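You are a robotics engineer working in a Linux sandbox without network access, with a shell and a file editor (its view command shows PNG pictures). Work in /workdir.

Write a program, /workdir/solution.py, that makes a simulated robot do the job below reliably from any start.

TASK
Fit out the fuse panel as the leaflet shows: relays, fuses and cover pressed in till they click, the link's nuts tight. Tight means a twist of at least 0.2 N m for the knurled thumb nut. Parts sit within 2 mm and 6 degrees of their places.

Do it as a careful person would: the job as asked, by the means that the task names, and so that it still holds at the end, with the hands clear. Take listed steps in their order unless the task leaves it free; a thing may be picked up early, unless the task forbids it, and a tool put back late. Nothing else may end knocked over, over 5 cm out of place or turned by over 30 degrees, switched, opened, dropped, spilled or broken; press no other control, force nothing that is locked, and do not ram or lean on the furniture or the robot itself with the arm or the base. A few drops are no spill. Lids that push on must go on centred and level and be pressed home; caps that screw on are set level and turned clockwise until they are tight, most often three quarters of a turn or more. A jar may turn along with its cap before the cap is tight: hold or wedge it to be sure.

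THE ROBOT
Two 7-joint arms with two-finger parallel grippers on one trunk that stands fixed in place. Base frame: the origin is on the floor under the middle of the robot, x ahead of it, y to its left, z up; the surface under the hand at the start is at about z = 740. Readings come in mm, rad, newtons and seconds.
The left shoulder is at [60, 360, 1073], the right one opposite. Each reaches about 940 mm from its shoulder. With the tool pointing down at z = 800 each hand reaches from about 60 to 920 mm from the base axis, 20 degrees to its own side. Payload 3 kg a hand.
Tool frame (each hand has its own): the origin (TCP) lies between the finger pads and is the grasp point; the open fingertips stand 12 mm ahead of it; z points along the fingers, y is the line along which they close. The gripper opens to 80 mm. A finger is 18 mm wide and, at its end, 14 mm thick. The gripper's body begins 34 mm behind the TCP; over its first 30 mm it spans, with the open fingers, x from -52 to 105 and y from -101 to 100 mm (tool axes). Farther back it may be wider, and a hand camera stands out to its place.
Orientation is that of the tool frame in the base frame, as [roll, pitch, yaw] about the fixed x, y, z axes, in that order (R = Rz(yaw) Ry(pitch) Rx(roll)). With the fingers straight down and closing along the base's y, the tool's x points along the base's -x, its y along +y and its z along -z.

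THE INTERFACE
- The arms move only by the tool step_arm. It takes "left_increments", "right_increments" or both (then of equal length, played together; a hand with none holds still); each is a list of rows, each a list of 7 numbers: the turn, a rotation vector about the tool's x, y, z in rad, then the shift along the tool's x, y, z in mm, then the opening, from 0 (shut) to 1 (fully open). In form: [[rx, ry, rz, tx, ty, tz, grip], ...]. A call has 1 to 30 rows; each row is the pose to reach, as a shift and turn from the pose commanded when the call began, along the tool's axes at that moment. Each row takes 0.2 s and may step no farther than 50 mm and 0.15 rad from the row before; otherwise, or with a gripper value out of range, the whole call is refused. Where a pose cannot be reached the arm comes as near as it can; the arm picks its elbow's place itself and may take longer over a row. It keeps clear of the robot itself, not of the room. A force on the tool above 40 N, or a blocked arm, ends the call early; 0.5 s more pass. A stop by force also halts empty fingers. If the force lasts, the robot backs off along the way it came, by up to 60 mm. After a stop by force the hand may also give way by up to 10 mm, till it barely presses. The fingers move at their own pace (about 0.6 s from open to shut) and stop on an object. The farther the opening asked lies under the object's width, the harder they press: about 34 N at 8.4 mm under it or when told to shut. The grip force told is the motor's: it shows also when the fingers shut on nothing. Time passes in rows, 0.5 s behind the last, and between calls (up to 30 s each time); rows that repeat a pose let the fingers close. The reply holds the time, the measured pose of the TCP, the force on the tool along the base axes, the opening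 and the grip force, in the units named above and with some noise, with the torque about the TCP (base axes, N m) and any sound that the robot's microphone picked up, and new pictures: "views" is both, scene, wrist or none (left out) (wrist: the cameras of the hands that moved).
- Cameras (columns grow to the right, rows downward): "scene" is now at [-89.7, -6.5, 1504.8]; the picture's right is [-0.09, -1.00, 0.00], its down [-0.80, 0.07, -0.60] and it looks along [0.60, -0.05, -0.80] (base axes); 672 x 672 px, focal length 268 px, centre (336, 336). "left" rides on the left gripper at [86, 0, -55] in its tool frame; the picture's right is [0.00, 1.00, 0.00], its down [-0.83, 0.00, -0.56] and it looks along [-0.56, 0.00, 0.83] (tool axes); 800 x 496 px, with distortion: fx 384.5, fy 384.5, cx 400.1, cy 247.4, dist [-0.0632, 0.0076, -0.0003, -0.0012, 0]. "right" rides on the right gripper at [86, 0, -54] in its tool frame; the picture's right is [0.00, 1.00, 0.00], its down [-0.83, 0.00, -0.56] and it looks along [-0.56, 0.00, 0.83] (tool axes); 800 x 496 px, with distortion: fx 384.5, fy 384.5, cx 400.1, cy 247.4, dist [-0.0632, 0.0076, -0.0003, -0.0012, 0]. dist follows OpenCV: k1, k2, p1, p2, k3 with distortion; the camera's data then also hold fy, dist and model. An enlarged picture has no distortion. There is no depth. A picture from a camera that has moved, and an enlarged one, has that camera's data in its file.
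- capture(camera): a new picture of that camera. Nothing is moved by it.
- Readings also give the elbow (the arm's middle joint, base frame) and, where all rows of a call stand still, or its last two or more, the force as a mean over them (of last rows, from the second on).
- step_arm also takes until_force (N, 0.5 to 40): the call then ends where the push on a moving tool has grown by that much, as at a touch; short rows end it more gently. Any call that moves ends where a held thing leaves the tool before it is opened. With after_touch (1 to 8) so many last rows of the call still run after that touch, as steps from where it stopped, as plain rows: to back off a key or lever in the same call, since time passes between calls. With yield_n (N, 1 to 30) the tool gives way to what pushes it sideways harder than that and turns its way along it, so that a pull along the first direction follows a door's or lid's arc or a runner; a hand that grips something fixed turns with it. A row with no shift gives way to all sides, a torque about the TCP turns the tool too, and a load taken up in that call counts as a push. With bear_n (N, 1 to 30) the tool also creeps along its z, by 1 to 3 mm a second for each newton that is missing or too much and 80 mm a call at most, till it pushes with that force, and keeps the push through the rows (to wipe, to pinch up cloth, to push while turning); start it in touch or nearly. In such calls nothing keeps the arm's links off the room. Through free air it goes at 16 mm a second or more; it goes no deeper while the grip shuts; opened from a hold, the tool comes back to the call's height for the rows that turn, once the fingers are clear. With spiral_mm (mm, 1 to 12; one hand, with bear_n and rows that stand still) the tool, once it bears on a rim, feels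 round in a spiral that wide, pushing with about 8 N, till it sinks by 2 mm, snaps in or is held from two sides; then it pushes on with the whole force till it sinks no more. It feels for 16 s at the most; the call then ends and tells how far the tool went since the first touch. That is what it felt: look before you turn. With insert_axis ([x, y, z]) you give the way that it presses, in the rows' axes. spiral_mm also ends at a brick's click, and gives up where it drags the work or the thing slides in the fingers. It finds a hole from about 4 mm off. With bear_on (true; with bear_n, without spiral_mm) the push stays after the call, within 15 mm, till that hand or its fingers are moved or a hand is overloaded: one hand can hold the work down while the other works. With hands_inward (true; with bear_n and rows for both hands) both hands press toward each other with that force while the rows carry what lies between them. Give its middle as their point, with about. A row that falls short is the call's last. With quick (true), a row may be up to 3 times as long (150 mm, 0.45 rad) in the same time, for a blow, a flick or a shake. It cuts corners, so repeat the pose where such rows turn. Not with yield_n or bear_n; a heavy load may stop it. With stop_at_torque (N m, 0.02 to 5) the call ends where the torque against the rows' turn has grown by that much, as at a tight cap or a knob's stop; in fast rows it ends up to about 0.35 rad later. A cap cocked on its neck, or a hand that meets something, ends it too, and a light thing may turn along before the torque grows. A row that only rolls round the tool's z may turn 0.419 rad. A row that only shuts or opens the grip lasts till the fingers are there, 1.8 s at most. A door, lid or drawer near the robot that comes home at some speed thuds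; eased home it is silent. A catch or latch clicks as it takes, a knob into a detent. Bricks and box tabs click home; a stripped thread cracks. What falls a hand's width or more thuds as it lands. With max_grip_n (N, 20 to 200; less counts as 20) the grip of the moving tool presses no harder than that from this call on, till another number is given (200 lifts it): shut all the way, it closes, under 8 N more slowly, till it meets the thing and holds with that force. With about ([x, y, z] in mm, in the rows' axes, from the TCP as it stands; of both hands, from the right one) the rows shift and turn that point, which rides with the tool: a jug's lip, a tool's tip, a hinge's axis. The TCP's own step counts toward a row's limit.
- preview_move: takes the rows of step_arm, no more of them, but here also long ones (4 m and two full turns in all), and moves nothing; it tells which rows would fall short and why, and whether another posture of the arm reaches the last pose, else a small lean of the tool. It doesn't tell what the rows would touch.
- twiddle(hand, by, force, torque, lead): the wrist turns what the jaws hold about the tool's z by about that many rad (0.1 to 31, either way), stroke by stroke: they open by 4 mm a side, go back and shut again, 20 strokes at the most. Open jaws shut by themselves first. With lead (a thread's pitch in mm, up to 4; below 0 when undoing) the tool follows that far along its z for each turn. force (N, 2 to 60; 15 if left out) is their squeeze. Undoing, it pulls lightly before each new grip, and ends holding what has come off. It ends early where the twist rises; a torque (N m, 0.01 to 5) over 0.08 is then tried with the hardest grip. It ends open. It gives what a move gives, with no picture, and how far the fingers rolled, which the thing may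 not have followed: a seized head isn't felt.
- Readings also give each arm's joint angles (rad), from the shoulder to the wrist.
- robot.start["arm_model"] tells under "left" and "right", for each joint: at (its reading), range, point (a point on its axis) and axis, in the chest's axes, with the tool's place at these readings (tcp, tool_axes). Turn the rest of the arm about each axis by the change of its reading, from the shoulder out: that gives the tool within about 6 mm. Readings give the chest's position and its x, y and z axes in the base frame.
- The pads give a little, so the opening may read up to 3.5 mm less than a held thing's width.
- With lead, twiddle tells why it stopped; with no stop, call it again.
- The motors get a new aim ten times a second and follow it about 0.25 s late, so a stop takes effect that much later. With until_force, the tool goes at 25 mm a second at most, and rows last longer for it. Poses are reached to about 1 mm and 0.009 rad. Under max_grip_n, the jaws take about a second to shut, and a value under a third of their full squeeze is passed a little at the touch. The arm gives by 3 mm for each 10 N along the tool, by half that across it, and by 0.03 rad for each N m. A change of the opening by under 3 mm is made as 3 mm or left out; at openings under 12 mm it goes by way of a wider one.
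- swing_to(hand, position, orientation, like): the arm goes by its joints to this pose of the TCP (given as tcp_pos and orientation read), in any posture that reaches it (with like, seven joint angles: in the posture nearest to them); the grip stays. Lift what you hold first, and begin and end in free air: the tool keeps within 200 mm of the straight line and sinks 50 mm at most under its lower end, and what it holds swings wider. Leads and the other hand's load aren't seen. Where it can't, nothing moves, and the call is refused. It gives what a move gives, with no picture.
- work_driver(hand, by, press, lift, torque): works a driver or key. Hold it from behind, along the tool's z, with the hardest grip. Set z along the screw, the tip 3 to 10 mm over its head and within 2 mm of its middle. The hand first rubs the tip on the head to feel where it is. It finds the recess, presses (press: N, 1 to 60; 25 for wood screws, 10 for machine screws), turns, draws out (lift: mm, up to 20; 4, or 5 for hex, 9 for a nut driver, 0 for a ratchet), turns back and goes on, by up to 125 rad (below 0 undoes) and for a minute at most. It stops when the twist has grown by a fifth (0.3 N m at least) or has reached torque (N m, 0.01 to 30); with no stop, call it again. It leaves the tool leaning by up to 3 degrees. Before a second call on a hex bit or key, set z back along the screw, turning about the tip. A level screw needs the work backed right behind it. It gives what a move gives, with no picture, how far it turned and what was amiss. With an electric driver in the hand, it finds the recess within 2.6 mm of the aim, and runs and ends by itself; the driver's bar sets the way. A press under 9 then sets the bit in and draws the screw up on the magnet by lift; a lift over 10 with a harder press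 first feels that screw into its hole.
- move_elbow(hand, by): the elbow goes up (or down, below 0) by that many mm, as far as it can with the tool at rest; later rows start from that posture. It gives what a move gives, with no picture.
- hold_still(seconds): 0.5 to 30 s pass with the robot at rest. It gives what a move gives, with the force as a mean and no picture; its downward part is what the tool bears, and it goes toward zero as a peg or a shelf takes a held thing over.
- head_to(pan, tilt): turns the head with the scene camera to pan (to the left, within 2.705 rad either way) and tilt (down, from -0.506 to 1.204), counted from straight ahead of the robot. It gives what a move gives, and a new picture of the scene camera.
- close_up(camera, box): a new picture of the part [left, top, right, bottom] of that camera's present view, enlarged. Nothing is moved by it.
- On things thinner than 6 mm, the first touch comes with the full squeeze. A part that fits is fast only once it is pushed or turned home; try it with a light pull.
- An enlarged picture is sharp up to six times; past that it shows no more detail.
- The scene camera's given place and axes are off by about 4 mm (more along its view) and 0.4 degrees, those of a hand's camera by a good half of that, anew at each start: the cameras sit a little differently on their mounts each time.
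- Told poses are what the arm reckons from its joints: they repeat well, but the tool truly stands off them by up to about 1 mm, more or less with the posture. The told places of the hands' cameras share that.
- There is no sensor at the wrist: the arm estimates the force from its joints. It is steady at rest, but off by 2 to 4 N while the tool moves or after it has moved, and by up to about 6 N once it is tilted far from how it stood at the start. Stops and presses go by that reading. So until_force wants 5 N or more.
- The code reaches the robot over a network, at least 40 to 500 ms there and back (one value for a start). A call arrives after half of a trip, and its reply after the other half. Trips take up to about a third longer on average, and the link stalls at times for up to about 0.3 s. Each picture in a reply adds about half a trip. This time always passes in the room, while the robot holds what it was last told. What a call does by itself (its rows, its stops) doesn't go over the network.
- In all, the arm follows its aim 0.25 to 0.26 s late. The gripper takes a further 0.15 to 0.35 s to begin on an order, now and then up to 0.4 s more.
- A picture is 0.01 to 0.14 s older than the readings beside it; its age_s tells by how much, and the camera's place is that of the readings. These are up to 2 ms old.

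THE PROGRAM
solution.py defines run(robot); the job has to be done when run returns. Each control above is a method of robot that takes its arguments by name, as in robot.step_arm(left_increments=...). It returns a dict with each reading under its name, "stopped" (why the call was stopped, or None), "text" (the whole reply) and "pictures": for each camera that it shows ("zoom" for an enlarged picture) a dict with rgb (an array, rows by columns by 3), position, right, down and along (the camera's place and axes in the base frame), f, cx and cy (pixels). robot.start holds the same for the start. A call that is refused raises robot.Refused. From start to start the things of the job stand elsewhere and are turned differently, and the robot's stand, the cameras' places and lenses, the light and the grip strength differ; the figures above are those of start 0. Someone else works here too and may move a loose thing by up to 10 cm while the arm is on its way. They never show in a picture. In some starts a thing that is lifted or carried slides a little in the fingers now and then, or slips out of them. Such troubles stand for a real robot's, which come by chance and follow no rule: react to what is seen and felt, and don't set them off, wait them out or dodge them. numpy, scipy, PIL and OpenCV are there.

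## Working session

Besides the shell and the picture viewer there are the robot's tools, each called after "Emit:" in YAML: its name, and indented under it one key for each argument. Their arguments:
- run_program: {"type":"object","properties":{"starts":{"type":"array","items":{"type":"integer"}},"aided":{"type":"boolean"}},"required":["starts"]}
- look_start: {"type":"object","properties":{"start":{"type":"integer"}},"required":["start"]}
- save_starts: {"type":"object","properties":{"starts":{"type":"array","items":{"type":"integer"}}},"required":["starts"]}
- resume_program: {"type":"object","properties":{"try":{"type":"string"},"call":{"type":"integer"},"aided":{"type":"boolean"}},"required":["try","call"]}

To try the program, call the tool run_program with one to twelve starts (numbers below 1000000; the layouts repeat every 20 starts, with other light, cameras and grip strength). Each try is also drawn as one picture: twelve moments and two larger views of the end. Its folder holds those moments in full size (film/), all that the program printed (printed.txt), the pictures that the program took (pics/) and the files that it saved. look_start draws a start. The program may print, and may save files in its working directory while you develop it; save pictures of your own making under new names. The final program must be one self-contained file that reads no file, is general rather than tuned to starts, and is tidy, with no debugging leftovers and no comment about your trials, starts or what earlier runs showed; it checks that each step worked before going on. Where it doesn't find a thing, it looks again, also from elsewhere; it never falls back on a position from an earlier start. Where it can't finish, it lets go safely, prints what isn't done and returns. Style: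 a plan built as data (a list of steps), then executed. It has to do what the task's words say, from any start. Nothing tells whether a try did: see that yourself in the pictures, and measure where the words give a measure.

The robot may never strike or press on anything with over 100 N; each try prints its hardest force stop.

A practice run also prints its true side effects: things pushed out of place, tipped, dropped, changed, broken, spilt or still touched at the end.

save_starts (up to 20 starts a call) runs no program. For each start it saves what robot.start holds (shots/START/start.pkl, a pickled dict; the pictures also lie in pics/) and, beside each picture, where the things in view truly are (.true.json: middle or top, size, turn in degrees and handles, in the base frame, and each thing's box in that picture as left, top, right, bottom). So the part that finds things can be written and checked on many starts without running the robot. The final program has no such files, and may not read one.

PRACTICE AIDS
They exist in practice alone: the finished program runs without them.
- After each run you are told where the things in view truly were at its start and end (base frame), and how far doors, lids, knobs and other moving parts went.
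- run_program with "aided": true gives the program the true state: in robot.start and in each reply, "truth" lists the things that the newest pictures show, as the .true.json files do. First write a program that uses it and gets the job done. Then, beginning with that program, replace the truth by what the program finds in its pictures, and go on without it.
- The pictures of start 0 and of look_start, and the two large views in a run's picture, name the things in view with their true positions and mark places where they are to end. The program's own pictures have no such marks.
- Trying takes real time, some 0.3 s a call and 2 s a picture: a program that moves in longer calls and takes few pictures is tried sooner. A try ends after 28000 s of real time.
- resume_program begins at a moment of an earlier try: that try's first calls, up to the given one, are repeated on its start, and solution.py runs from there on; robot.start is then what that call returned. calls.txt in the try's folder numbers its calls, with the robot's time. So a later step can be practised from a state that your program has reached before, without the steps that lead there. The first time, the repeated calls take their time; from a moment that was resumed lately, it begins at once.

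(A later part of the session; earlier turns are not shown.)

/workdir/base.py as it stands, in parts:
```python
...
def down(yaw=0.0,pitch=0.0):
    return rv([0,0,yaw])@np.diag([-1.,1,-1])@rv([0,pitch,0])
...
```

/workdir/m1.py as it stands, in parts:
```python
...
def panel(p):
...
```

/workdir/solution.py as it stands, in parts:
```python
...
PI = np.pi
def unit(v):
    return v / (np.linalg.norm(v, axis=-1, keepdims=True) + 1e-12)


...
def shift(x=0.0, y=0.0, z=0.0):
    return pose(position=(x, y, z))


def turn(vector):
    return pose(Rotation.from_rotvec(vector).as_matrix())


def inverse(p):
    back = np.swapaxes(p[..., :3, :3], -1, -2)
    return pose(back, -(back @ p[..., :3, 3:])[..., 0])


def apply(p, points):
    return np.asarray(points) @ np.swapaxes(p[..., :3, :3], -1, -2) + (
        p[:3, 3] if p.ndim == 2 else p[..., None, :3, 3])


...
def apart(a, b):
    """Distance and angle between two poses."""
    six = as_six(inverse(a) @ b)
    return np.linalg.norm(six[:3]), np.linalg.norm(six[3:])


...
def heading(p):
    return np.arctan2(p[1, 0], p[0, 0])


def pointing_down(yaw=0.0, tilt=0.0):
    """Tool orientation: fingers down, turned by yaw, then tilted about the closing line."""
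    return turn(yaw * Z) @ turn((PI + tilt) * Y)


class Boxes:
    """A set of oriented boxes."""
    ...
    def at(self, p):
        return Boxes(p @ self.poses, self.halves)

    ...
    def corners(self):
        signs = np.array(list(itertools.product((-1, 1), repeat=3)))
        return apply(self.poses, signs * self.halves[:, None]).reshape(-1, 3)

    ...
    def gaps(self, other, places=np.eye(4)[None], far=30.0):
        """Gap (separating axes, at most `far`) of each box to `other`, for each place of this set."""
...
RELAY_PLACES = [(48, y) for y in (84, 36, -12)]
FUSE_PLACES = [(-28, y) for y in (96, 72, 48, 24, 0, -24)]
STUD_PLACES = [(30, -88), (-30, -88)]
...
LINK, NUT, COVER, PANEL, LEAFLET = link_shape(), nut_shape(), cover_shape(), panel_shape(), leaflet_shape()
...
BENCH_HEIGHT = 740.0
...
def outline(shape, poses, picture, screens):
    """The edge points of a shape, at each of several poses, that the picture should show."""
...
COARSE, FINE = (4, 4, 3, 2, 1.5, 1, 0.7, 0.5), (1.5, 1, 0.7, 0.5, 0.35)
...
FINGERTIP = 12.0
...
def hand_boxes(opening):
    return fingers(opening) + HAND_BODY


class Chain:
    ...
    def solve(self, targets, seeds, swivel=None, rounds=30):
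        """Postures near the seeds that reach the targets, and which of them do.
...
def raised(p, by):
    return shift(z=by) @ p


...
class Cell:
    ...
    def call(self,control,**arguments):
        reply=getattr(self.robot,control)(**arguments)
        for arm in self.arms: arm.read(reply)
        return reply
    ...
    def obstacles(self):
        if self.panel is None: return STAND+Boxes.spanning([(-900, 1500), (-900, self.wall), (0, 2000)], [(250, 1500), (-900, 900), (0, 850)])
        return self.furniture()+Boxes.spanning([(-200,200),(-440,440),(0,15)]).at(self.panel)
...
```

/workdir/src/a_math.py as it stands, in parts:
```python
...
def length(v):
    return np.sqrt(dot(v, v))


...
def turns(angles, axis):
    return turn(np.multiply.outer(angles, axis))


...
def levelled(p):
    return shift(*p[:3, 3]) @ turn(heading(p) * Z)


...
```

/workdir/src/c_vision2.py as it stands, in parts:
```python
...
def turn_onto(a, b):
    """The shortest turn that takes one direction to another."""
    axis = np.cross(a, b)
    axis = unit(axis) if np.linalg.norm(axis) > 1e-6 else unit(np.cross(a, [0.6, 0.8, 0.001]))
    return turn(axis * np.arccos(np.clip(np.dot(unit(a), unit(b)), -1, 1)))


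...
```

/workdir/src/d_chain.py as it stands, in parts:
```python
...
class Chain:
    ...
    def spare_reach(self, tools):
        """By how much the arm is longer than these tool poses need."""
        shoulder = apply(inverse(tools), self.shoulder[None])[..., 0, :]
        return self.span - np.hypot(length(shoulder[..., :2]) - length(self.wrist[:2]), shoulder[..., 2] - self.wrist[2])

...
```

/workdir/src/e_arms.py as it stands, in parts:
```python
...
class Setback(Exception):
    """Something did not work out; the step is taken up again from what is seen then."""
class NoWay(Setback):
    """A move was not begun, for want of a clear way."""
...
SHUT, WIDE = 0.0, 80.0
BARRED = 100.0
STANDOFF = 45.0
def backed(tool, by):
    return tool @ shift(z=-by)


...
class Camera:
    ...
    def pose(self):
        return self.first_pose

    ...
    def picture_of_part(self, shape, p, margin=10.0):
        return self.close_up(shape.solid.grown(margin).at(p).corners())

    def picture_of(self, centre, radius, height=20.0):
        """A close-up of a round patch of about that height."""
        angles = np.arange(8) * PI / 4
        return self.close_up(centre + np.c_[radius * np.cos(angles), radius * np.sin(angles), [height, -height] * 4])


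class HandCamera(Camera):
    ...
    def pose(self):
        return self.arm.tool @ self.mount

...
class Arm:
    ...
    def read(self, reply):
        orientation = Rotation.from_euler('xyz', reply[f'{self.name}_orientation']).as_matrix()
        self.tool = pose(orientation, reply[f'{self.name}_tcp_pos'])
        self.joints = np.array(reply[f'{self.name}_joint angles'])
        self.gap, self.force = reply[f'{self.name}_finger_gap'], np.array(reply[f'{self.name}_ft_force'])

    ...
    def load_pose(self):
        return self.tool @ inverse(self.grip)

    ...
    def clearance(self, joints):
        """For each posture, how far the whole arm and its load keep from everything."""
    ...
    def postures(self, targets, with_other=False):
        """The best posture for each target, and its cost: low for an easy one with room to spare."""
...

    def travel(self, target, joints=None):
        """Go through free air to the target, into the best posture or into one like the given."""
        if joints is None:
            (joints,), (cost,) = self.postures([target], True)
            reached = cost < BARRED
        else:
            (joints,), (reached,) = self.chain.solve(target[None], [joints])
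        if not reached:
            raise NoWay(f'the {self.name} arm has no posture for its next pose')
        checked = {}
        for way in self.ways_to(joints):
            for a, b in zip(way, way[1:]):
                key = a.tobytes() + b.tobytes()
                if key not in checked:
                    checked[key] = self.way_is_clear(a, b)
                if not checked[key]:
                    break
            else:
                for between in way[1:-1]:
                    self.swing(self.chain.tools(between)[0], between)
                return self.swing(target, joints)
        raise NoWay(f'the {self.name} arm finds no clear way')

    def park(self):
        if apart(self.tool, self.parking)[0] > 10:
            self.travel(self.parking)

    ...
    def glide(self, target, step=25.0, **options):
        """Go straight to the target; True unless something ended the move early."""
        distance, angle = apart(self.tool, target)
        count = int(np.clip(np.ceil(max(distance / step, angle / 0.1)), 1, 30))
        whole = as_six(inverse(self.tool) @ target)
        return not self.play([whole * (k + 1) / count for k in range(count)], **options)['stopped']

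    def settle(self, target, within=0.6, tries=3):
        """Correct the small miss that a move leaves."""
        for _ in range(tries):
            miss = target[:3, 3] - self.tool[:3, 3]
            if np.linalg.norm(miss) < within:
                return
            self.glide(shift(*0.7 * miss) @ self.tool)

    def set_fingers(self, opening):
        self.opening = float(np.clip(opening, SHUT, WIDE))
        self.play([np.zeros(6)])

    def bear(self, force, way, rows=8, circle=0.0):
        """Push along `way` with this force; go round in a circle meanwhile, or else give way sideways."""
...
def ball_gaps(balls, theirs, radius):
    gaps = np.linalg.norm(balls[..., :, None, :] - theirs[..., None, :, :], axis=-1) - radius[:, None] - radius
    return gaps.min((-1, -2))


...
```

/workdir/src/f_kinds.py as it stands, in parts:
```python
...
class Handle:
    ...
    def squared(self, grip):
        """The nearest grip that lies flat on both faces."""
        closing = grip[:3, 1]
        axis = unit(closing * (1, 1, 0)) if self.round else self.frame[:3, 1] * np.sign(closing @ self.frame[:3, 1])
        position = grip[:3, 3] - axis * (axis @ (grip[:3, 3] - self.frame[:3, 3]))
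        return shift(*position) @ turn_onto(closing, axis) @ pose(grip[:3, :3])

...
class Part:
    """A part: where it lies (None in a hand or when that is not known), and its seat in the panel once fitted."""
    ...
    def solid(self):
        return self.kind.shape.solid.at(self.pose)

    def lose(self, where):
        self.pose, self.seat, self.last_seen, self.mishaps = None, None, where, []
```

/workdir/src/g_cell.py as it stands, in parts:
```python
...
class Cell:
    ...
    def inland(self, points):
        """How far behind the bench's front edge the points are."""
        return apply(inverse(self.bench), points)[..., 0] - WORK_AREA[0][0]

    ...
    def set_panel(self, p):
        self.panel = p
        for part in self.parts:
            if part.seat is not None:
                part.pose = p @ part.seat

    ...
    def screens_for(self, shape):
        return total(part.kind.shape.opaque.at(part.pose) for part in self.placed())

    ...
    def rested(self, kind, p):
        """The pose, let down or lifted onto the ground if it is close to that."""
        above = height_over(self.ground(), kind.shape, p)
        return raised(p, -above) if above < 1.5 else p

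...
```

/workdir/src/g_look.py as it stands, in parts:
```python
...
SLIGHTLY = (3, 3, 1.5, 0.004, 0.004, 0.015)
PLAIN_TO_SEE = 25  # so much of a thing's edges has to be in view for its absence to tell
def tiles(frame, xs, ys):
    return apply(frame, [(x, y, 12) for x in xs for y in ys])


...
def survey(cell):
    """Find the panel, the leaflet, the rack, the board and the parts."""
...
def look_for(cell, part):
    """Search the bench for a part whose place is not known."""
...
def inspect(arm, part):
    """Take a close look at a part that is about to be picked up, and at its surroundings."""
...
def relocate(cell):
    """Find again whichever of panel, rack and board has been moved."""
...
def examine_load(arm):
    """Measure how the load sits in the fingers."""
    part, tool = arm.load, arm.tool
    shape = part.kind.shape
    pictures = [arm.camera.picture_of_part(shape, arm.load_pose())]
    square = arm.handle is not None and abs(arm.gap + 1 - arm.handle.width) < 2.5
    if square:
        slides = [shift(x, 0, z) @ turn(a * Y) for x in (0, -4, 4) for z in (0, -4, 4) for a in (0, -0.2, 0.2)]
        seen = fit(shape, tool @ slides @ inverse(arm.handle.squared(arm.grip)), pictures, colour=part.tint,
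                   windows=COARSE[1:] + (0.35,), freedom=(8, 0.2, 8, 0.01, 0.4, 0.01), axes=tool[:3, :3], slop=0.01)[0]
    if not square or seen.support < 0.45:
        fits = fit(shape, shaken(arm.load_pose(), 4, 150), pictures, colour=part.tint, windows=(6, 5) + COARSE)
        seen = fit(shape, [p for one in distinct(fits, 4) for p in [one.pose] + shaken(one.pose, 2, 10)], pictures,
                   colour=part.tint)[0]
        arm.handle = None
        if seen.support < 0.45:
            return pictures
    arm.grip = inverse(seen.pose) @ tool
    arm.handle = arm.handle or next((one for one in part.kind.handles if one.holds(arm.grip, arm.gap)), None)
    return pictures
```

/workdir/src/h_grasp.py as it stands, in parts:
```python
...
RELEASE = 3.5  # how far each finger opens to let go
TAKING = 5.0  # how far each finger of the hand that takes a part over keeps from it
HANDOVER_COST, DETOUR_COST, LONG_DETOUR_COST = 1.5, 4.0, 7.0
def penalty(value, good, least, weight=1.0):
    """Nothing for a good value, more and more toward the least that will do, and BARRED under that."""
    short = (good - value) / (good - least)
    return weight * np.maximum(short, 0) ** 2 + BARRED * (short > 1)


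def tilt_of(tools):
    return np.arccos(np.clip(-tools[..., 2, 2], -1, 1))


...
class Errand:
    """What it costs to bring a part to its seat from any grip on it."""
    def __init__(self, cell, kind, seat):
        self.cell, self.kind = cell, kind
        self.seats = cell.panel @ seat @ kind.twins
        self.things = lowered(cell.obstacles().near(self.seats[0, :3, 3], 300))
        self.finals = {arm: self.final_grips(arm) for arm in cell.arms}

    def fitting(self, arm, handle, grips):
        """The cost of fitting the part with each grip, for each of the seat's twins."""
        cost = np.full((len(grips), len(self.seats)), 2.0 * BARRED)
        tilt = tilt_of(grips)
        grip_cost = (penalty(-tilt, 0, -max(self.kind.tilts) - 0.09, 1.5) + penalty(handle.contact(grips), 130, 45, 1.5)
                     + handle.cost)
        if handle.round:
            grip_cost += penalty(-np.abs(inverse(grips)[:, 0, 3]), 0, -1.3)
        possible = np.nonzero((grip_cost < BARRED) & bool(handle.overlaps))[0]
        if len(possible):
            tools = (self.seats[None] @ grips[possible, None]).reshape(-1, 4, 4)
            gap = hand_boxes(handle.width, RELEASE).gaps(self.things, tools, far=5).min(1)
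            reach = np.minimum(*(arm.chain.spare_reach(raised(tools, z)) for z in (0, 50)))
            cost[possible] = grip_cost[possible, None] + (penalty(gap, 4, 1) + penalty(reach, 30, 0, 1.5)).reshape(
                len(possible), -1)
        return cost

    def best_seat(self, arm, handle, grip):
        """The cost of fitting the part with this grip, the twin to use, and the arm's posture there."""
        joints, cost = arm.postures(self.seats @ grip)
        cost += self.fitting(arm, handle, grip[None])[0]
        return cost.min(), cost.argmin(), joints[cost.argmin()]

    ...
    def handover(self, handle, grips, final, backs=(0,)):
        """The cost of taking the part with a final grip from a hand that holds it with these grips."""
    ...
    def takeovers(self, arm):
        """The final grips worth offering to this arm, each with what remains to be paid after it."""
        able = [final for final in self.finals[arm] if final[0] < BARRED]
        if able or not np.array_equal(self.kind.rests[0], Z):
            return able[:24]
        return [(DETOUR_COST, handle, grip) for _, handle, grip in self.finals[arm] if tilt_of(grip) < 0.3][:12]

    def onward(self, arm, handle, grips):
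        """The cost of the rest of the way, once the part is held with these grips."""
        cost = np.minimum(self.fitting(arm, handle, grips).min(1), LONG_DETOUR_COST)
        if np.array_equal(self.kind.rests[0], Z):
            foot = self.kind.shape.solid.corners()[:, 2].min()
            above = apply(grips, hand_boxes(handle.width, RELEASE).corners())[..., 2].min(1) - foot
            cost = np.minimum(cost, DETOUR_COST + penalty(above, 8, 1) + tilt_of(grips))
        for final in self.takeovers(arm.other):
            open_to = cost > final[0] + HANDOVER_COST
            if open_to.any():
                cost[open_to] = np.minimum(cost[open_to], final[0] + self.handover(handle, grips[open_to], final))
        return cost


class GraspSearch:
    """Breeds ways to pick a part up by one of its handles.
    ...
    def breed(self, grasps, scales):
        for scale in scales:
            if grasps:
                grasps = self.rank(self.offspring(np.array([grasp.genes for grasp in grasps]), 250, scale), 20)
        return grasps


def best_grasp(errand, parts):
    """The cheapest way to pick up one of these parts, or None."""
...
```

```bash
cd /workdir && cat > src/i_handle.py <<'EOF'
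# ---------------------------------------------------------------- picking up, handing over, putting down

TOUCH = 7.0  # the force at which a guarded move ends
BACKS = (0, 15, 30, STANDOFF)


def sight(arm, part, expected, screens, freedom):
    """Where the hand's camera sees a part that should be close to a pose; None if it is not there."""
    shape = part.kind.shape
    pictures = [arm.camera.picture_of_part(shape, expected, 15)]
    seen, = fit(shape, expected, pictures, screens, part.tint, COARSE[1:] + (0.35,), freedom, slop=0.01)
    if seen.amount < PLAIN_TO_SEE:
        return expected
    distance, angle = apart(seen.pose, expected)
    return seen.pose if seen.support > 0.35 and distance < 5 and angle < 0.15 else None


def close_in(arm, part, handle, target):
    """From the standoff, move in along the fingers and shut them on the part."""
    opening = arm.opening
    if arm.glide(backed(target, 24), until_force=TOUCH):
        arm.settle(backed(target, 24))
        if arm.glide(target, until_force=TOUCH):
            arm.settle(target)
        else:
            arm.glide(backed(arm.tool, 0.8))
    if apart(arm.tool, target)[0] < 3.5:
        arm.set_fingers(SHUT)
        if EMPTY < arm.gap < handle.width + 2.5:
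            return
        arm.set_fingers(opening)
    arm.glide(backed(arm.tool, STANDOFF))
    raise Setback(f'the {arm.name} hand did not get hold of the {part}')


def let_go(arm):
    arm.load = None
    arm.set_fingers(arm.gap + 1 + 2 * RELEASE)
    arm.glide(backed(arm.tool, STANDOFF))


def pick_up(errand, grasp):
    """Check the part's place, grip it and lift it."""
    cell, part = errand.cell, grasp.part
    inspect(grasp.arm, part)
    again = GraspSearch(errand, grasp.arm, part, grasp.handle).breed([grasp], (0.6, 0.4, 0.25))
    grasp = again[0] if again and again[0].cost < grasp.cost + 1 else best_grasp(errand, [part])
    if grasp is None:
        raise Setback(f'there is no way to grip the {part}')
    arm = grasp.arm
    part.mishaps.append(grasp.tool)
    arm.other.park()
    arm.set_fingers(grasp.opening)
    arm.travel(backed(grasp.tool, STANDOFF), grasp.joints)
    seen = sight(arm, part, part.pose, cell.screens(but=part), (2, 2, 0.1, 0.004, 0.004, 0.01))
    if seen is None:
        raise Setback(f'the {part} has moved')
    target = shift(*(seen - part.pose)[:3, 3]) @ grasp.tool
    close_in(arm, part, grasp.handle, target)
    arm.load, arm.handle, arm.grip = part, grasp.handle, grasp.handle.squared(inverse(seen) @ arm.tool)
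    part.pose, part.mishaps = None, []
    arm.glide(raised(arm.tool, 12), step=6)
    arm.glide(raised(arm.tool, 45))


def meetings(giver, grip):
    """Where both hands can hold the load at once: its pose and the two postures, the best first."""
    cell, count = giver.cell, 4000
    spots = cell.hub() + DICE.uniform(-1, 1, (count, 3)) * (70, 120, 70)
    poses = pose(Rotation.from_quat(DICE.normal(size=(count, 4))).as_matrix(), spots)
    hands = ((giver, giver.grip), (giver.other, grip))
    cost = penalty(cell.inland(spots), 110, 50) + 0.004 * (spots[:, 2] - BENCH_HEIGHT)
    for arm, hold in hands:
        tools = poses @ hold
        cost += (penalty(-tilt_of(tools), -0.8, -2.0) + penalty(-arm.side * tools[:, 1, 2], 0.6, -0.2)
                 + penalty(arm.chain.spare_reach(tools), 80, 20))
    chosen, joints = np.argsort(cost)[:120], []
    poses, cost, things = poses[chosen], cost[chosen], cell.obstacles()
    for arm, hold in hands:
        room = np.min([hand_boxes(45).gaps(things, backed(poses @ hold, by)).min(1) for by in (0, STANDOFF)], axis=0)
        there, strain = arm.postures(poses @ hold)
        cost += penalty(room, 30, 18) + strain + arm.postures(backed(poses @ hold, STANDOFF))[1]
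        joints.append(there)
    balls = [arm.chain.balls(there) for (arm, _), there in zip(hands, joints)]
    cost += penalty(ball_gaps(*balls, giver.chain.ball_radius), 90, 30, 2)
    return [(poses[k], joints[0][k], joints[1][k]) for k in np.argsort(cost)[:5] if cost[k] < BARRED]


def hand_over(errand, giver, final):
    """Hold the part out, and take it with the other hand."""
    taker, part, (_, handle, grip) = giver.other, giver.load, final
    taker.park()
    taker.set_fingers(handle.width + 2 * TAKING)
    for place, givers, takers in meetings(giver, grip):
        with suppress(NoWay):
            giver.travel(place @ giver.grip, givers)
            examine_load(giver)
            if giver.handle is None or errand.handover(giver.handle, giver.grip[None], final, BACKS)[0] >= BARRED:
                raise Setback(f'the {part} has slid in the fingers')
            taker.travel(backed(giver.load_pose() @ grip, STANDOFF), takers)
            break
    else:
        raise NoWay('the hands find no place to meet')
    seen = sight(taker, part, giver.load_pose(), Boxes(), (3, 3, 3, 0.02, 0.02, 0.02))
    if seen is None:
        raise Setback(f'the {part} is not where it was held out')
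    close_in(taker, part, handle, seen @ grip)
    taker.load, taker.handle, taker.grip = part, handle, handle.squared(inverse(seen) @ taker.tool)
    let_go(giver)
    giver.park()


def resting_places(arm):
    """Where and how the load can be put down: cost, its pose, how far it would drop, and the arm's posture."""
    cell, kind = arm.cell, arm.load.kind
    hand, things = hand_boxes(arm.gap + 1, RELEASE), cell.obstacles()
    spots = tiles(cell.bench, (-180, -150, -120), range(-200, 321, 40)) - 12 * Z
    above = things[things.corners()[:, 2].reshape(-1, 8).max(1) > cell.bench[2, 3] + 2]
    spot_cost = penalty(above.distance(spots + 5 * Z) - min(kind.shape.size, 40), 50, 8, 2)
    for one in cell.arms:
        spot_cost += penalty(one.chain.spare_reach(shift(*spots.T) @ pointing_down()), 60, -200, 4)
    found = []
    for up, extra in [(up, 2.5 * (up[2] < 1 == kind.rests[0][2])) for up in kind.rests] + [(-arm.grip[:3, 2], 6.0)]:
        lying = turn_onto(up, Z)
        foot = kind.shape.solid.at(lying).corners()[:, 2].min()
        drop = max(0.0, foot + 1.0 - hand.at(lying @ arm.grip).corners()[:, 2].min())
        if drop > 15:
            continue
        best = np.argsort(spot_cost)[:8]
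        poses = (shift(*(spots[best] + (drop - foot) * Z).T)[:, None] @ turns(np.arange(12) * PI / 6, Z) @ lying).reshape(-1, 4, 4)
        joints, cost = arm.postures(poses @ arm.grip)
        room = (hand.at(arm.grip) + kind.shape.solid).gaps(above, poses).min(1)
        cost += np.repeat(spot_cost[best], 12) + penalty(room, 30, 8) + extra + 0.7 * drop + tilt_of(lying @ arm.grip)
        found += [(cost[k], poses[k], drop, joints[k]) for k in np.argsort(cost)[:3] if cost[k] < BARRED]
    return sorted(found, key=lambda place: place[0])


def put_down(arm):
    """Set the load down on a free part of the bench."""
    part = arm.load
    arm.other.park()
    for _, place, drop, joints in resting_places(arm):
        with suppress(NoWay):
            arm.travel(raised(place, 40) @ arm.grip, joints)
            break
    else:
        raise NoWay(f'there is no place to put the {part} down')
    arm.glide(raised(place, -3) @ arm.grip, until_force=6)
    arm.glide(raised(arm.tool, 0.6))
    part.pose = arm.cell.rested(part.kind, raised(arm.load_pose(), -drop))
    let_go(arm)


def move_on(errand, arm):
    """With a part in the hand: True if it can be fitted as it is held; else pass it on, or put it down."""
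    examine_load(arm)
    routes = []
    if arm.handle is not None:
        grips = arm.grip[None]
        routes = [(final[0] + errand.handover(arm.handle, grips, final, BACKS)[0], final)
                  for final in errand.takeovers(arm.other)]
        routes.append((errand.best_seat(arm, arm.handle, arm.grip)[0] - 1, None))
    limit = min(LONG_DETOUR_COST + 2, errand.standing(arm.handle, arm.grip[None])[0] + 1) if routes else 0
    for cost, final in sorted(routes, key=lambda route: route[0])[:4]:
        if cost < limit:
            if final is None:
                return True
            with suppress(NoWay):
                hand_over(errand, arm, final)
                return False
    put_down(arm)
    return False


EOF
cat > src/j_fit.py <<'EOF'
# ---------------------------------------------------------------- fitting the parts

HOME = 1.3  # a part that stands no higher than this over its seat is home


def measure_panel(arm, centre):
    """Measure where the panel is, by a picture of its surroundings of a point."""
    cell = arm.cell
    pictures = [arm.camera.picture_of(centre, 70)]
    screens = cell.screens_for(PANEL)
    if arm.load:
        screens += arm.load.kind.shape.opaque.at(arm.load_pose())
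    guesses = [cell.panel @ shift(x, y) for x, y in ((0, 0), (4, 0), (-4, 0), (0, 4), (0, -4))]
    seen = fit(PANEL, guesses, pictures, screens, windows=COARSE + (0.35,), freedom=SLIGHTLY, slop=0.01)[0]
    if seen.support < 0.3:
        cell.moved.add(PANEL)
        raise Setback('the panel is not where it was')
    cell.set_panel(shift(*centre) @ levelled(inverse(shift(*centre)) @ seen.pose))
    return pictures


def lower_into_seat(errand, arm):
    """Line the load up over its seat and lower it until it is in its opening."""
    cell, kind, part = errand.cell, errand.kind, arm.load
    _, twin, joints = errand.best_seat(arm, arm.handle, arm.grip)
    seat = errand.seat @ kind.twins[twin]

    def tool_at(height):
        return raised(cell.panel @ seat, height) @ arm.grip

    def height():
        return (arm.load_pose() - cell.panel @ seat)[2, 3]

    arm.other.park()
    arm.travel(tool_at(kind.hover + 18), joints)
    for _ in range(4):
        handle = arm.handle
        examine_load(arm)
        if arm.handle is not handle or errand.fitting(arm, handle, arm.grip[None])[0, twin] >= BARRED:
            raise Setback(f'the {part} has slid in the fingers')
        if handle.round:
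            arm.grip = turn_onto(unit(arm.grip[:3, 1] * (1, 1, 0)), unit(errand.closing(arm, seat))) @ arm.grip
        measure_panel(arm, (cell.panel @ seat)[:3, 3])
        distance, angle = apart(arm.tool, tool_at(kind.hover))
        arm.glide(tool_at(kind.hover), until_force=TOUCH)
        if distance < 2 and angle < 0.03:
            break
    arm.settle(tool_at(kind.hover), 0.35, 4)
    arm.glide(tool_at(-2), step=4, until_force=TOUCH)
    for circle in (1.0, 1.8):
        if height() > kind.entered:
            arm.bear(5, -Z, 16, circle)
    if height() > kind.entered:
        arm.glide(tool_at(kind.hover + 18))
        raise Setback(f'the {part} does not go in')
    return seat


def press(arm):
    """Push down, harder and harder, until there is a click."""
    for force in (12, 20, 30, 30):
        if 'snap' in arm.bear(force, -Z)['text']:
            break
    arm.bear(1, -Z)


def leave(arm):
    """The part lies where it belongs, and needs no push."""


def shut_fingers_on(cell, part):
    """Bring a pair of shut fingertips down on the middle of a fitted part; returns the arm."""
    top = part.pose @ shift(z=part.kind.body[2])
    ways = [(tilt, top @ pointing_down(yaw, tilt) @ shift(z=-FINGERTIP)) for yaw in (PI / 2, -PI / 2) for tilt in LEANS]
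    tools, tilts = np.array([tool for _, tool in ways]), np.abs([tilt for tilt, _ in ways])
    costs = {arm: arm.postures(tools)[1] + 3 * tilts for arm in cell.arms}
    arm = min(costs, key=lambda arm: costs[arm].min())
    tool = tools[costs[arm].argmin()]
    arm.other.park()
    arm.set_fingers(SHUT)
    arm.travel(raised(tool, 40))
    before = cell.panel
    measure_panel(arm, top[:3, 3])
    arm.glide(raised(cell.panel @ inverse(before) @ tool, -3), until_force=TOUCH)
    return arm


def press_again(cell, part):
    arm = shut_fingers_on(cell, part)
    press(arm)
    arm.glide(raised(arm.tool, STANDOFF))
    return arm


def tighten(arm):
    """Run a nut down until it is tight; True if it is."""
    arm.load = None
    for _ in range(6):
        reply = arm.cell.call('twiddle', hand=arm.name, by=25, force=15, torque=0.3, lead=1.0)
        if 'torque asked for' in (reply['stopped'] or ''):
            return True
    return False


def height_over_seat(arm, part):
    """By a picture: how far a fitted part stands over its seat; None if it is not in it."""
    cell, shape = arm.cell, part.kind.shape
    measure_panel(arm, part.pose[:3, 3])
    pictures = [arm.camera.picture_of_part(shape, raised(part.pose, 4), 12)]
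    seen = fit(shape, [raised(part.pose, z) for z in (0, 3, 6, 9)], pictures, cell.screens(but=part), part.tint,
               COARSE[2:], (0.05, 0.05, 6, 0.01, 0.01, 0.01), slop=0.2)[0]
    return (seen.pose - part.pose)[2, 3] if seen.support > 0.3 else None


EOF
cat > src/k_plan.py <<'EOF'
# ---------------------------------------------------------------- the plan

class Job:
    """One part to be fitted into one seat of the panel."""

    def __init__(self, kind, colour, place, height):
        self.kind, self.colour, self.seat = kind, colour, shift(*place, height)
        self.part, self.done, self.rounds = None, False, 0

    def __str__(self):
        return f'{self.colour} {self.kind.name} at ({self.seat[0, 3]:.0f}, {self.seat[1, 3]:.0f}) on the panel'


Step = namedtuple('Step', 'name fasten jobs')


def make_plan():
    """The leaflet's steps, in its order."""
    def jobs(kind, colours, spots, height):
        return [Job(kind, colour, place, height) for colour, place in zip(colours, spots)]

    return [
        Step('plug in the relays', press, jobs(RELAY_KIND, ('black', 'blue', 'grey'), RELAY_PLACES, 33.5)),
        Step('plug in the first fuses', press, jobs(FUSE_KIND, ('green', 'yellow', 'red'), FUSE_PLACES[:3], 32.2)),
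        Step('plug in the other fuses', press, jobs(FUSE_KIND, ('yellow', 'orange', 'green'), FUSE_PLACES[3:], 32.2)),
        Step('lay the link on its studs', leave, jobs(LINK_KIND, ('red',), [(0, -88)], 29.0)),
        Step('tighten the nuts', tighten, jobs(NUT_KIND, ('black', 'black'), STUD_PLACES, 41.0)),
        Step('press on the cover', press, jobs(COVER_KIND, ('clear',), [(-28, 36)], 33.5)),
    ]


def fetch(errand, job):
    """Pick up a part for the job; False if that is better left till later."""
    cell = errand.cell
    parts = [part for part in cell.parts if part.kind is job.kind and part.colour == job.colour and part.seat is None]
    if all(part.pose is None for part in parts):
        look_for(cell, parts[0])
    grasp = best_grasp(errand, [part for part in parts if part.pose is not None])
    if grasp is None or (grasp.cost > 6 and job.rounds == 0):
        return False
    pick_up(errand, grasp)
    return True


def install(errand, arm, job, fasten):
    """Fit the part that the hand holds, and see whether it is home."""
    cell, part = errand.cell, arm.load
    lower_into_seat(errand, arm)
    fasten(arm)
    job.part, part.seat = part, job.seat
    cell.set_panel(cell.panel)
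    let_go(arm)
    for again in range(3):
        height = height_over_seat(arm, part)
        if height is None:
            part.lose(part.pose[:3, 3])
            raise Setback(f'the {part} is not in its seat')
        if height < HOME or fasten is not press:
            break
        arm = press_again(cell, part)
    job.done = True


def work_on(cell, job, fasten):
    """One round of work on a job."""
    setbacks = 0
    for _ in range(14):
        try:
            relocate(cell)
            errand = Errand(cell, job.kind, job.seat)
            arm = next((arm for arm in cell.arms if arm.load), None)
            if arm is None:
                if not fetch(errand, job):
                    return
            elif move_on(errand, arm):
                return install(errand, arm, job, fasten)
        except Setback as setback:
            print(f'{job}: {setback}')
            setbacks += 1
            if setbacks > 4:
                return


def run(robot):
    plan = make_plan()
    cell = Cell(robot, [Part(job.kind, job.colour) for step in plan for job in step.jobs])
    survey(cell)
    for step in plan:
        for _ in range(3):
            for job in step.jobs:
                if not job.done:
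                    work_on(cell, job, step.fasten)
                    job.rounds += 1
                    for arm in cell.arms:
                        if arm.load:
                            put_down(arm)
    for arm in cell.arms:
        arm.park()
EOF
python3 - <<'EOF'
def sub(f,a,b,n=1):
    s=open(f).read();assert a in s,(f,a);open(f,'w').write(s.replace(a,b) if n==0 else s.replace(a,b,n))
sub('src/h_grasp.py','''        self.cell, self.kind = cell, kind
''','''        self.cell, self.kind, self.seat = cell, kind, seat
''')
sub('src/h_grasp.py','''    def onward(self, arm, handle, grips):
        """The cost of the rest of the way, once the part is held with these grips."""
        cost = np.minimum(self.fitting(arm, handle, grips).min(1), LONG_DETOUR_COST)
        if np.array_equal(self.kind.rests[0], Z):
            foot = self.kind.shape.solid.corners()[:, 2].min()
            above = apply(grips, hand_boxes(handle.width, RELEASE).corners())[..., 2].min(1) - foot
            cost = np.minimum(cost, DETOUR_COST + penalty(above, 8, 1) + tilt_of(grips))
''','''    def standing(self, handle, grips):
        """The cost of standing the part upright on the bench with these grips, and taking it anew."""
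        foot = self.kind.shape.solid.corners()[:, 2].min()
        above = apply(grips, hand_boxes(handle.width, RELEASE).corners())[..., 2].min(1) - foot
        return DETOUR_COST + penalty(above, 8, 1) + tilt_of(grips) + BARRED * (self.kind.rests[0][2] < 1)

    def onward(self, arm, handle, grips):
        """The cost of the rest of the way, once the part is held with these grips."""
        cost = np.minimum(self.fitting(arm, handle, grips).min(1), self.standing(handle, grips).clip(0, LONG_DETOUR_COST))
''')
sub('src/j_fit.py','''        if handle.round:
            arm.grip = turn_onto(unit(arm.grip[:3, 1] * (1, 1, 0)), unit(errand.closing(arm, seat))) @ arm.grip
''','')
sub('src/g_look.py','''    arm.grip = inverse(seen.pose) @ tool
''','''    before, arm.grip = arm.grip, inverse(seen.pose) @ tool
    if len(part.kind.twins) > 2:
        arm.grip = turn(heading(before @ inverse(arm.grip)) * Z) @ arm.grip
''')
sub('src/e_arms.py','''        checked = {}
''','''        self.get_clear()
        checked = {}
''')
sub('src/e_arms.py','''    def travel(self, target, joints=None):''','''    def get_clear(self):
        """If the hand is close to anything, draw it back or lift it, whichever frees it better."""
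        if self.clearance(self.joints[None])[0] < 4:
            aims = np.array([backed(self.tool, STANDOFF), raised(self.tool, STANDOFF)])
            joints, _ = self.chain.solve(aims, [self.joints] * 2)
            self.glide(aims[np.argmax(self.clearance(joints) + (3, 0))], until_force=20)

    def travel(self, target, joints=None):''')
EOF
cat > dev_tail.py <<'EOF'


# ================================================================ DEV
import time, pickle, os, traceback, functools
np.set_printoptions(precision=1, suppress=True, linewidth=200)
cv2.setNumThreads(1)
LOG = open('log.txt', 'w', buffering=1)
T0 = time.time(); STATE = dict(depth=0, calls=0, truth={}, cell=None, pic=0)
_print = print
def say(*a): _print(f"{STATE['calls']:4d} {STATE.get('clock',0):5.0f}" + ' ' * (1 + 2 * STATE['depth']), *a, file=LOG)
def print(*a): say('!!', *a); _print(f"[{STATE['calls']}]", *a)
OFF = {'fuse': 6.35, 'relay': 5.5, 'thumb nut': 6, 'battery link': 1.5, 'cover': 0}
def terr(part, p):
    T = [x for x in STATE['truth'].values() if part.kind.name in x['name'] and 'board' not in x['name'] and 'panel' not in x['name'] and (part.kind not in (FUSE_KIND, RELAY_KIND) or part.colour in x['name'])]
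    if not T or p is None: return ''
    c = apply(p, (0, 0, -OFF[part.kind.name])); x = min(T, key=lambda x: length(c - x['centre']))
    return f"terr{c - x['centre']}"
class Spy:
    def __init__(s, r): s.r = r; s.start = r.start; s.Refused = r.Refused
    def __getattr__(s, k):
        f = getattr(s.r, k)
        def g(**kw):
            STATE['calls'] += 1
            try: o = f(**kw)
            except s.r.Refused as e: say('REFUSED', k, e); raise
            if 'clock' in o: STATE['clock'] = o['clock']
            if k == 'close_up': STATE['pic'] += 1
            if o.get('truth'): STATE['truth'] = {(t['name'], i): t for i, t in enumerate(o['truth'])}
            extra = [l for l in o['text'].split('\n') if l and not l.startswith(('left_', 'right_', 'chest', 'head pan', 'clock', 'left joints', 'right joints'))] if k != 'close_up' else []
            h = kw.get('hand') or ('left' if 'left_increments' in kw else 'right')
            opts = {a: b for a, b in kw.items() if a in ('bear_n', 'until_force')}
            if k != 'close_up' and (extra or VERBOSE): say('.', k, h, opts, np.array(o[h + '_tcp_pos']), 'F', np.array(o[h + '_ft_force']), 'gap', o[h + '_finger_gap'], *[e[:150] for e in extra])
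            return o
        return g
def traced(name, after=None, before=None):
    f = globals()[name]
    def g(*a, **k):
        say('>', name, *[str(x) if isinstance(x, (Part, Job)) else x.name for x in a if isinstance(x, (Part, Job, Arm))], before(*a) if before else '')
        STATE['depth'] += 1
        try:
            r = f(*a, **k)
            if after: say('=', after(r, *a))
            return r
        finally: STATE['depth'] -= 1
    globals()[name] = g
_fit = fit
def fit(shape, guesses, pictures, screens=Boxes(), *a, **k):
    r = _fit(shape, guesses, pictures, screens, *a, **k); STATE['last'] = r[0]
    import sys as _s
    who = _s._getframe(1).f_code.co_name
    if who in KEEP:
        p = pictures[0]; im = (255 * (p.rgb[..., ::-1] / 255.) ** 0.7).astype('u1').copy()
        for u in outline(shape, r[0].pose[None], p, screens).pixels: cv2.circle(im, tuple((u * 16).round().astype(int)), 20, (255, 0, 255), -1, cv2.LINE_AA, 4)
        cv2.imwrite(f"fit_{STATE['calls']:04d}_{who}.jpg", im[::-1, ::-1], [1, 80])
    return r
def sup(): l = STATE['last']; return f"sup{l.support:.2f}/{l.amount:.0f}"
def gdesc(g): return 'None' if g is None else f"{g.part} {g.arm.name} h{g.part.kind.handles.index(g.handle)} cost{g.cost:.1f} tilt{tilt_of(g.tool):.2f} genes{np.round(g.genes,2).tolist()} at{g.tool[:3,3]}"
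def gripdesc(arm): g = inverse(arm.grip); return f"h{arm.load.kind.handles.index(arm.handle) if arm.handle else None} in tool{g[:3,3]} up{np.round(g[:3,2],2).tolist()} gap{arm.gap}"
traced('best_grasp', lambda r, *a: gdesc(r))
traced('inspect', lambda r, arm, part: f"{part.pose[:3,3]} {sup()} {terr(part, part.pose)}")
traced('sight', lambda r, arm, part, e, *a: f"{sup()} d{(STATE['last'].pose-e)[:3,3]} a{apart(STATE['last'].pose,e)[1]:.3f} {terr(part, r)}")
traced('close_in', lambda r, arm, part, h, t: f"miss{(arm.tool-t)[:3,3]} gap{arm.gap}")
traced('examine_load', lambda r, arm: f"{gripdesc(arm)} {sup()} {terr(arm.load, arm.load_pose())}")
traced('measure_panel', lambda r, arm, c: f"{arm.cell.panel[:3,3]} yaw{np.degrees(heading(arm.cell.panel)):.2f} {sup()}")
traced('height_over_seat', lambda r, arm, part: f"{r} {sup()}")
traced('hand_over', before=lambda e, g, f: f"cost{f[0]:.1f} h{g.load.kind.handles.index(f[1])} tilt{tilt_of(f[2]):.2f}")
traced('lower_into_seat', lambda r, e, arm: f"off{(arm.load_pose()-e.cell.panel@r)[:3,3]} F{arm.force}")
traced('press', lambda r, arm: f"F{arm.force} z{arm.load_pose()[2,3]-arm.cell.panel[2,3] if arm.load else 0:.1f}")
traced('survey', lambda r, c: f"panel{c.panel[:3,3]} missing{[str(p) for p in c.parts if p.pose is None]} cpu{time.process_time():.0f}")
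for n in ('work_on', 'pick_up', 'put_down', 'look_for', 'survey_zone', 'tighten', 'press_again') + MORE: traced(n)
_run = run
def run(robot):
    global make_plan
    mp = make_plan
    if ONLY:
        def make_plan():
            plan = mp()
            for i, job in enumerate(j for s in plan for j in s.jobs): job.done = i not in ONLY
            return plan
    try: _run(Spy(robot))
    except Exception: say(traceback.format_exc()); raise
    finally: _print(f"real{time.time()-T0:.0f} cpu{time.process_time():.0f} clock{STATE.get('clock',0):.0f} calls{STATE['calls']} pics{STATE['pic']}")
EOF
cat > mk.sh <<'EOF'
#!/bin/bash
# mk.sh final | mk.sh "python settings"
cd /workdir
if [ "$1" = final ]; then cat src/*.py > solution.py; else
{ cat src/*.py; echo; echo "VERBOSE=0;ONLY=();MORE=();KEEP=('sight','examine_load','measure_panel','height_over_seat')"; echo "$1"; cat dev_tail.py; } > solution.py; fi
python3 -m py_compile solution.py && python3 -m pyflakes solution.py 2>/dev/null | head
EOF
chmod +x mk.sh; ./mk.sh "VERBOSE=1;ONLY=(0,3,5)"
```

```text
(no output)
```

Emit:
run_program:
  starts: [0]
  aided: true

```text
start 0: the program ran to its end; ended at 747 s after 460 calls; force stops 0; side effects: none; picture: runs/017_start0/film.png
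truly, at the start (base frame, mm): copper battery link middle [517.0, -287.0, 752.0], turned -106.0 degrees; black plug-in relay middle [742.0, 30.0, 752.0], turned 131.0 degrees; blue plug-in relay middle [505.0, 130.0, 758.0], turned -51.0 degrees; grey plug-in relay middle [716.0, 177.0, 758.0], turned -164.0 degrees; green blade fuse middle [642.0, 65.0, 750.0], turned -95.0 degrees; yellow blade fuse middle [497.0, 194.0, 750.0], turned 180.0 degrees; red blade fuse middle [620.0, 203.0, 764.0], turned -90.0 degrees; yellow blade fuse middle [655.0, 130.0, 750.0], turned 63.0 degrees; orange blade fuse middle [550.0, 153.0, 764.0], turned -90.0 degrees; green blade fuse middle [643.0, 236.0, 750.0], turned 101.0 degrees; knurled thumb nut middle [494.0, -423.0, 757.0], turned -173.0 degrees; knurled thumb nut middle [591.0, -319.0, 757.0], turned 115.0 degrees; clear fuse cover middle [689.0, -405.0, 761.0], turned -53.0 degrees; fuse rack board middle [610.0, 153.0, 750.0], turned -90.0 degrees; fuse panel plate middle [630.0, -90.0, 755.0], turned -90.0 degrees; link parts board middle [600.0, -376.0, 743.0], turned -89.0 degrees
truly, at the end (base frame, mm): copper battery link middle [517.0, -287.0, 752.0], turned -106.0 degrees; black plug-in relay middle [450.0, -170.0, 759.0], turned -90.0 degrees; blue plug-in relay middle [505.0, 130.0, 758.0], turned -51.0 degrees; grey plug-in relay middle [716.0, 177.0, 758.0], turned -164.0 degrees; green blade fuse middle [602.0, 6.0, 766.0], turned 90.0 degrees; yellow blade fuse middle [497.0, 194.0, 750.0], turned 180.0 degrees; red blade fuse middle [602.0, -42.0, 766.0], turned -90.0 degrees; yellow blade fuse middle [655.0, 130.0, 750.0], turned 64.0 degrees; orange blade fuse middle [550.0, 153.0, 764.0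], turned -90.0 degrees; green blade fuse middle [643.0, 236.0, 750.0], turned 101.0 degrees; knurled thumb nut middle [494.0, -423.0, 757.0], turned -173.0 degrees; knurled thumb nut middle [591.0, -319.0, 757.0], turned 115.0 degrees; clear fuse cover middle [689.0, -405.0, 761.0], turned -53.0 degrees; link parts board middle [600.0, -376.0, 743.0], turned -89.0 degrees
[89] black relay at (48, 84) on the panel: the black relay does not go in
[106] black relay at (48, 84) on the panel: the black relay does not go in
[120] black relay at (48, 84) on the panel: the black relay does not go in
[137] black relay at (48, 84) on the panel: the black relay does not go in
[154] black relay at (48, 84) on the panel: the black relay does not go in
[191] black relay at (48, 84) on the panel: the black relay does not go in
[208] black relay at (48, 84) on the panel: the black relay does not go in
[225] black relay at (48, 84) on the panel: the black relay does not go in
[242] black relay at (48, 84) on the panel: the black relay does not go in
[255] black relay at (48, 84) on the panel: the black relay does not go in
[291] black relay at (48, 84) on the panel: the black relay does not go in
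[305] black relay at (48, 84) on the panel: the black relay does not go in
[318] black relay at (48, 84) on the panel: the black relay does not go in
[335] black relay at (48, 84) on the panel: the black relay does not go in
[349] black relay at (48, 84) on the panel: the black relay does not go in
real1077 cpu112 clock747 calls460 pics145
```

```bash
cd /workdir; grep -v "^ *[0-9]* *[0-9]* *\. swing" runs/017_start0/log.txt | head -90 | cut -c1-220
```

```text
   0     0  > survey 
  12    14    > survey_zone 
  27    32    > survey_zone 
  43    74    = panel[630.2 -89.4 739.1] missing[] cpu78
  43    74  > work_on black relay at (48, 84) on the panel 
  43    74    > best_grasp 
  43    74      = black relay left h0 cost1.5 tilt0.01 genes[1.57, -10.52, -4.79, 0.0, 1.0, -0.0, -0.0, 0.0, 6.62] at[738.7  26.6 756. ]
  43    74    > pick_up 
  43    74      > inspect left black relay 
  47   111        = [746.2  32.9 750.8] sup0.81/181 terr[ 0.1 -0.7 -1.2]
  48   113      . step_arm left {} [746.7  67.6 852.2] F [-1.6  1.   0.1] gap 40.0
  50   119      > sight left black relay 
  51   119        = sup0.78/86 d[ 0.1 -0.   0.1] a0.005 terr[ 0.2 -0.7 -1.2]
  51   119      > close_in left black relay 
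  52   121        . step_arm left {'until_force': 7.0} [738.   25.9 780.7] F [0.6 0.7 0.1] gap 40.0
  53   123        . step_arm left {'until_force': 7.0} [739.   26.4 755. ] F [0.8 1.9 0.9] gap 40.0
  54   124        . step_arm left {} [738.2  26.4 756.8] F [0.7 2.3 0.5] gap 40.0
  55   125        . step_arm left {} [738.1  26.2 756.8] F [0.7 1.9 0.2] gap 40.0
  56   126        . step_arm left {} [738.7  25.  755.8] F [0.  2.3 0. ] gap 40.0
  57   127        . step_arm left {} [739.   25.4 756.4] F [ 0.1  2.4 -0.1] gap 27.5
  57   127        = miss[ 0.6 -0.6  0.1] gap27.5
  58   128      . step_arm left {} [738.7  25.4 767.8] F [-0.1  2.9 -0.3] gap 27.5
  59   130      . step_arm left {} [738.8  25.5 813. ] F [-0.4  0.4 -0.8] gap 27.5
  59   130    > examine_load left 
  60   130      = h0 in tool[-10.1  -0.4   4.7] up[-1.0, 0.0, 0.02] gap27.5 sup0.75/77 terr[-0.4 -0.8 -0.6]
  60   130    > hand_over left cost0.0 h1 tilt0.00
  61   132      . step_arm right {} [ 350.2 -370.  1050. ] F [-0.2  0.5  2.7] gap 33.5
  62   137      > examine_load left 
  63   137        = h0 in tool[-10.7  -0.1   5.1] up[-1.0, -0.0, 0.01] gap27.5 sup0.74/85 terr[-0.1 -1.1  0.5]
  64   141      > sight right black relay 
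  65   141        = sup0.80/40 d[-0.4  1.1 -1.5] a0.011 terr[-0.3  0.1 -1.2]
  65   141      > close_in right black relay 
  66   144        . step_arm right {'until_force': 7.0} [ 586.8 -136.2  896.5] F [-0.3 -0.7  1.8] gap 33.5
  67   145        . step_arm right {'until_force': 7.0} [ 575.2 -121.9  881.6] F [ 0.7 -0.6  3.1] gap 33.5
  68   146        . step_arm right {} [ 575.  -121.8  881.6] F [ 0.6 -0.5  3.2] gap 33.5
  69   148        . step_arm right {} [ 575.1 -121.4  880.9] F [2.  0.1 3.5] gap 23.2
  69   148        = miss[ 0.5  0.7 -0.7] gap23.2
  70   149      . step_arm left {} [ 565.  -104.6  870.7] F [-3.1  1.3  1.3] gap 35.5
  71   150      . step_arm left {} [580.9 -67.6 891.6] F [-1.4 -0.1 -0.3] gap 35.5
  72   154    > examine_load right 
  73   154      = h1 in tool[ 1.2 -0.5 12.5] up[-0.03, 0.0, -1.0] gap23.2 sup0.79/62 terr[-0.6  0.1 -0.5]
  73   154    > lower_into_seat right 
  74   157      > examine_load right 
  75   157        = h1 in tool[ 0.6  0.3 13.5] up[-0.02, 0.0, -1.0] gap23.2 sup0.68/62 terr[ 0.2  1.  -0.7]
  75   157      > measure_panel right 
  76   157        = [630.2 -89.4 739.3] yaw0.04 sup0.82/162
  77   159      . step_arm right {'until_force': 7.0} [678.2  -5.4 806.4] F [-1.   0.9  1.5] gap 23.2
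  77   159      > examine_load right 
  78   159        = h1 in tool[ 0.3  0.  12.1] up[-0.03, 0.0, -1.0] gap23.2 sup0.66/67 terr[ 0.1  0.6 -1.2]
  78   159      > measure_panel right 
  79   159        = [630.3 -89.  739.3] yaw0.00 sup0.78/148
  80   161      . step_arm right {'until_force': 7.0} [678.4  -4.3 806.5] F [-1.   1.2  1.9] gap 23.2
  81   162      . step_arm right {} [678.3  -5.7 806.5] F [-1.3  0.9  1.2] gap 23.2
  82   163      . step_arm right {} [678.4  -4.3 805.1] F [0.1 0.1 0.8] gap 23.2
  83   164      . step_arm right {} [678.2  -5.5 806.5] F [ 0.2 -0.2  0.9] gap 23.2
  84   165      . step_arm right {} [678.1  -5.5 806.3] F [ 0.3 -0.1  0.9] gap 23.2
  85   167      . step_arm right {'until_force': 7.0} [679.3  -5.  794.6] F [-0.3  0.   4.3] gap 23.2 stopped in row 5 (right hand): the force on the tool changed by as much as was asked; the commanded pose now lies on t
  86   168      . hold_still right {} [679.2  -5.  794.5] F [0.  0.1 4.3] gap 23.2
  87   172      . step_arm right {'bear_n': 5} [678.9  -4.7 794.2] F [2.6 3.6 4.5] gap 23.2
  88   176      . step_arm right {'bear_n': 5} [679.   -4.7 793.8] F [1.1 0.6 5. ] gap 23.2
  89   178      . step_arm right {} [677.9  -5.4 821.3] F [-1.3  0.6  1.2] gap 23.2
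  89   178    !! black relay at (48, 84) on the panel: the black relay does not go in
  89   178    > examine_load right 
  90   178      = h1 in tool[ 0.3  0.1 12.5] up[-0.01, 0.0, -1.0] gap23.2 sup0.68/62 terr[-0.3  0.6 -0.7]
  90   178    > lower_into_seat right 
  91   179      > examine_load right 
  92   179        = h1 in tool[ 0.7  0.2 13.1] up[-0.02, 0.0, -1.0] gap23.2 sup0.67/62 terr[ 0.1  0.4 -1.1]
  92   179      > measure_panel right 
  93   179        = [630.3 -89.4 739.4] yaw0.06 sup0.82/160
  94   182      . step_arm right {'until_force': 7.0} [678.5  -4.7 806.3] F [0.9 0.8 1.1] gap 23.2
  94   182      > examine_load right 
  95   182        = h1 in tool[ 0.4  0.2 11.7] up[-0.02, 0.01, -1.0] gap23.2 sup0.66/62 terr[0.3 1.  0.1]
  95   182      > measure_panel right 
  96   182        = [630.2 -89.2 739.4] yaw0.04 sup0.80/149
  97   184      . step_arm right {'until_force': 7.0} [678.5  -4.5 805.3] F [1.1 0.1 2.6] gap 23.2
  98   185      . step_arm right {} [678.4  -5.6 806.6] F [-0.7  0.   1.7] gap 23.2
  99   186      . step_arm right {} [678.5  -5.6 805.2] F [-0.5  1.1  2. ] gap 23.2
 100   187      . step_arm right {} [678.6  -4.4 805.2] F [-1.2  1.7  1.9] gap 23.2
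 101   188      . step_arm right {} [678.7  -4.5 805.2] F [-1.3  1.6  1.8] gap 23.2
 102   190      . step_arm right {'until_force': 7.0} [679.   -4.9 794.2] F [-1.4  0.4  4.1] gap 23.2 stopped in row 6 (right hand): the force on the tool changed by as much as was asked; the commanded pose now lies on t
 103   191      . hold_still right {} [678.6  -4.9 794.2] F [-0.7  0.3  4.2] gap 23.2
 104   195      . step_arm right {'bear_n': 5} [678.   -4.7 793.4] F [-0.5  1.8  3.9] gap 23.2
 105   199      . step_arm right {'bear_n': 5} [678.9  -4.9 794.3] F [ 0.2 -0.6  4.1] gap 23.2
 106   200      . step_arm right {} [677.8  -5.2 821.1] F [ 0.5 -0.8 -0.7] gap 23.2
 106   200    !! black relay at (48, 84) on the panel: the black relay does not go in
 106   200    > examine_load right 
 107   200      = h1 in tool[ 0.6  0.1 11.9] up[-0.02, 0.0, -1.0] gap23.2 sup0.67/67 terr[ 0.6  0.4 -0.3]
 107   200    > lower_into_seat right 
 108   202      > examine_load right 
 109   202        = h1 in tool[ 0.6  0.1 12.5] up[-0.02, 0.0, -1.0] gap23.2 sup0.69/62 terr[-0.1  0.7 -1.1]
```

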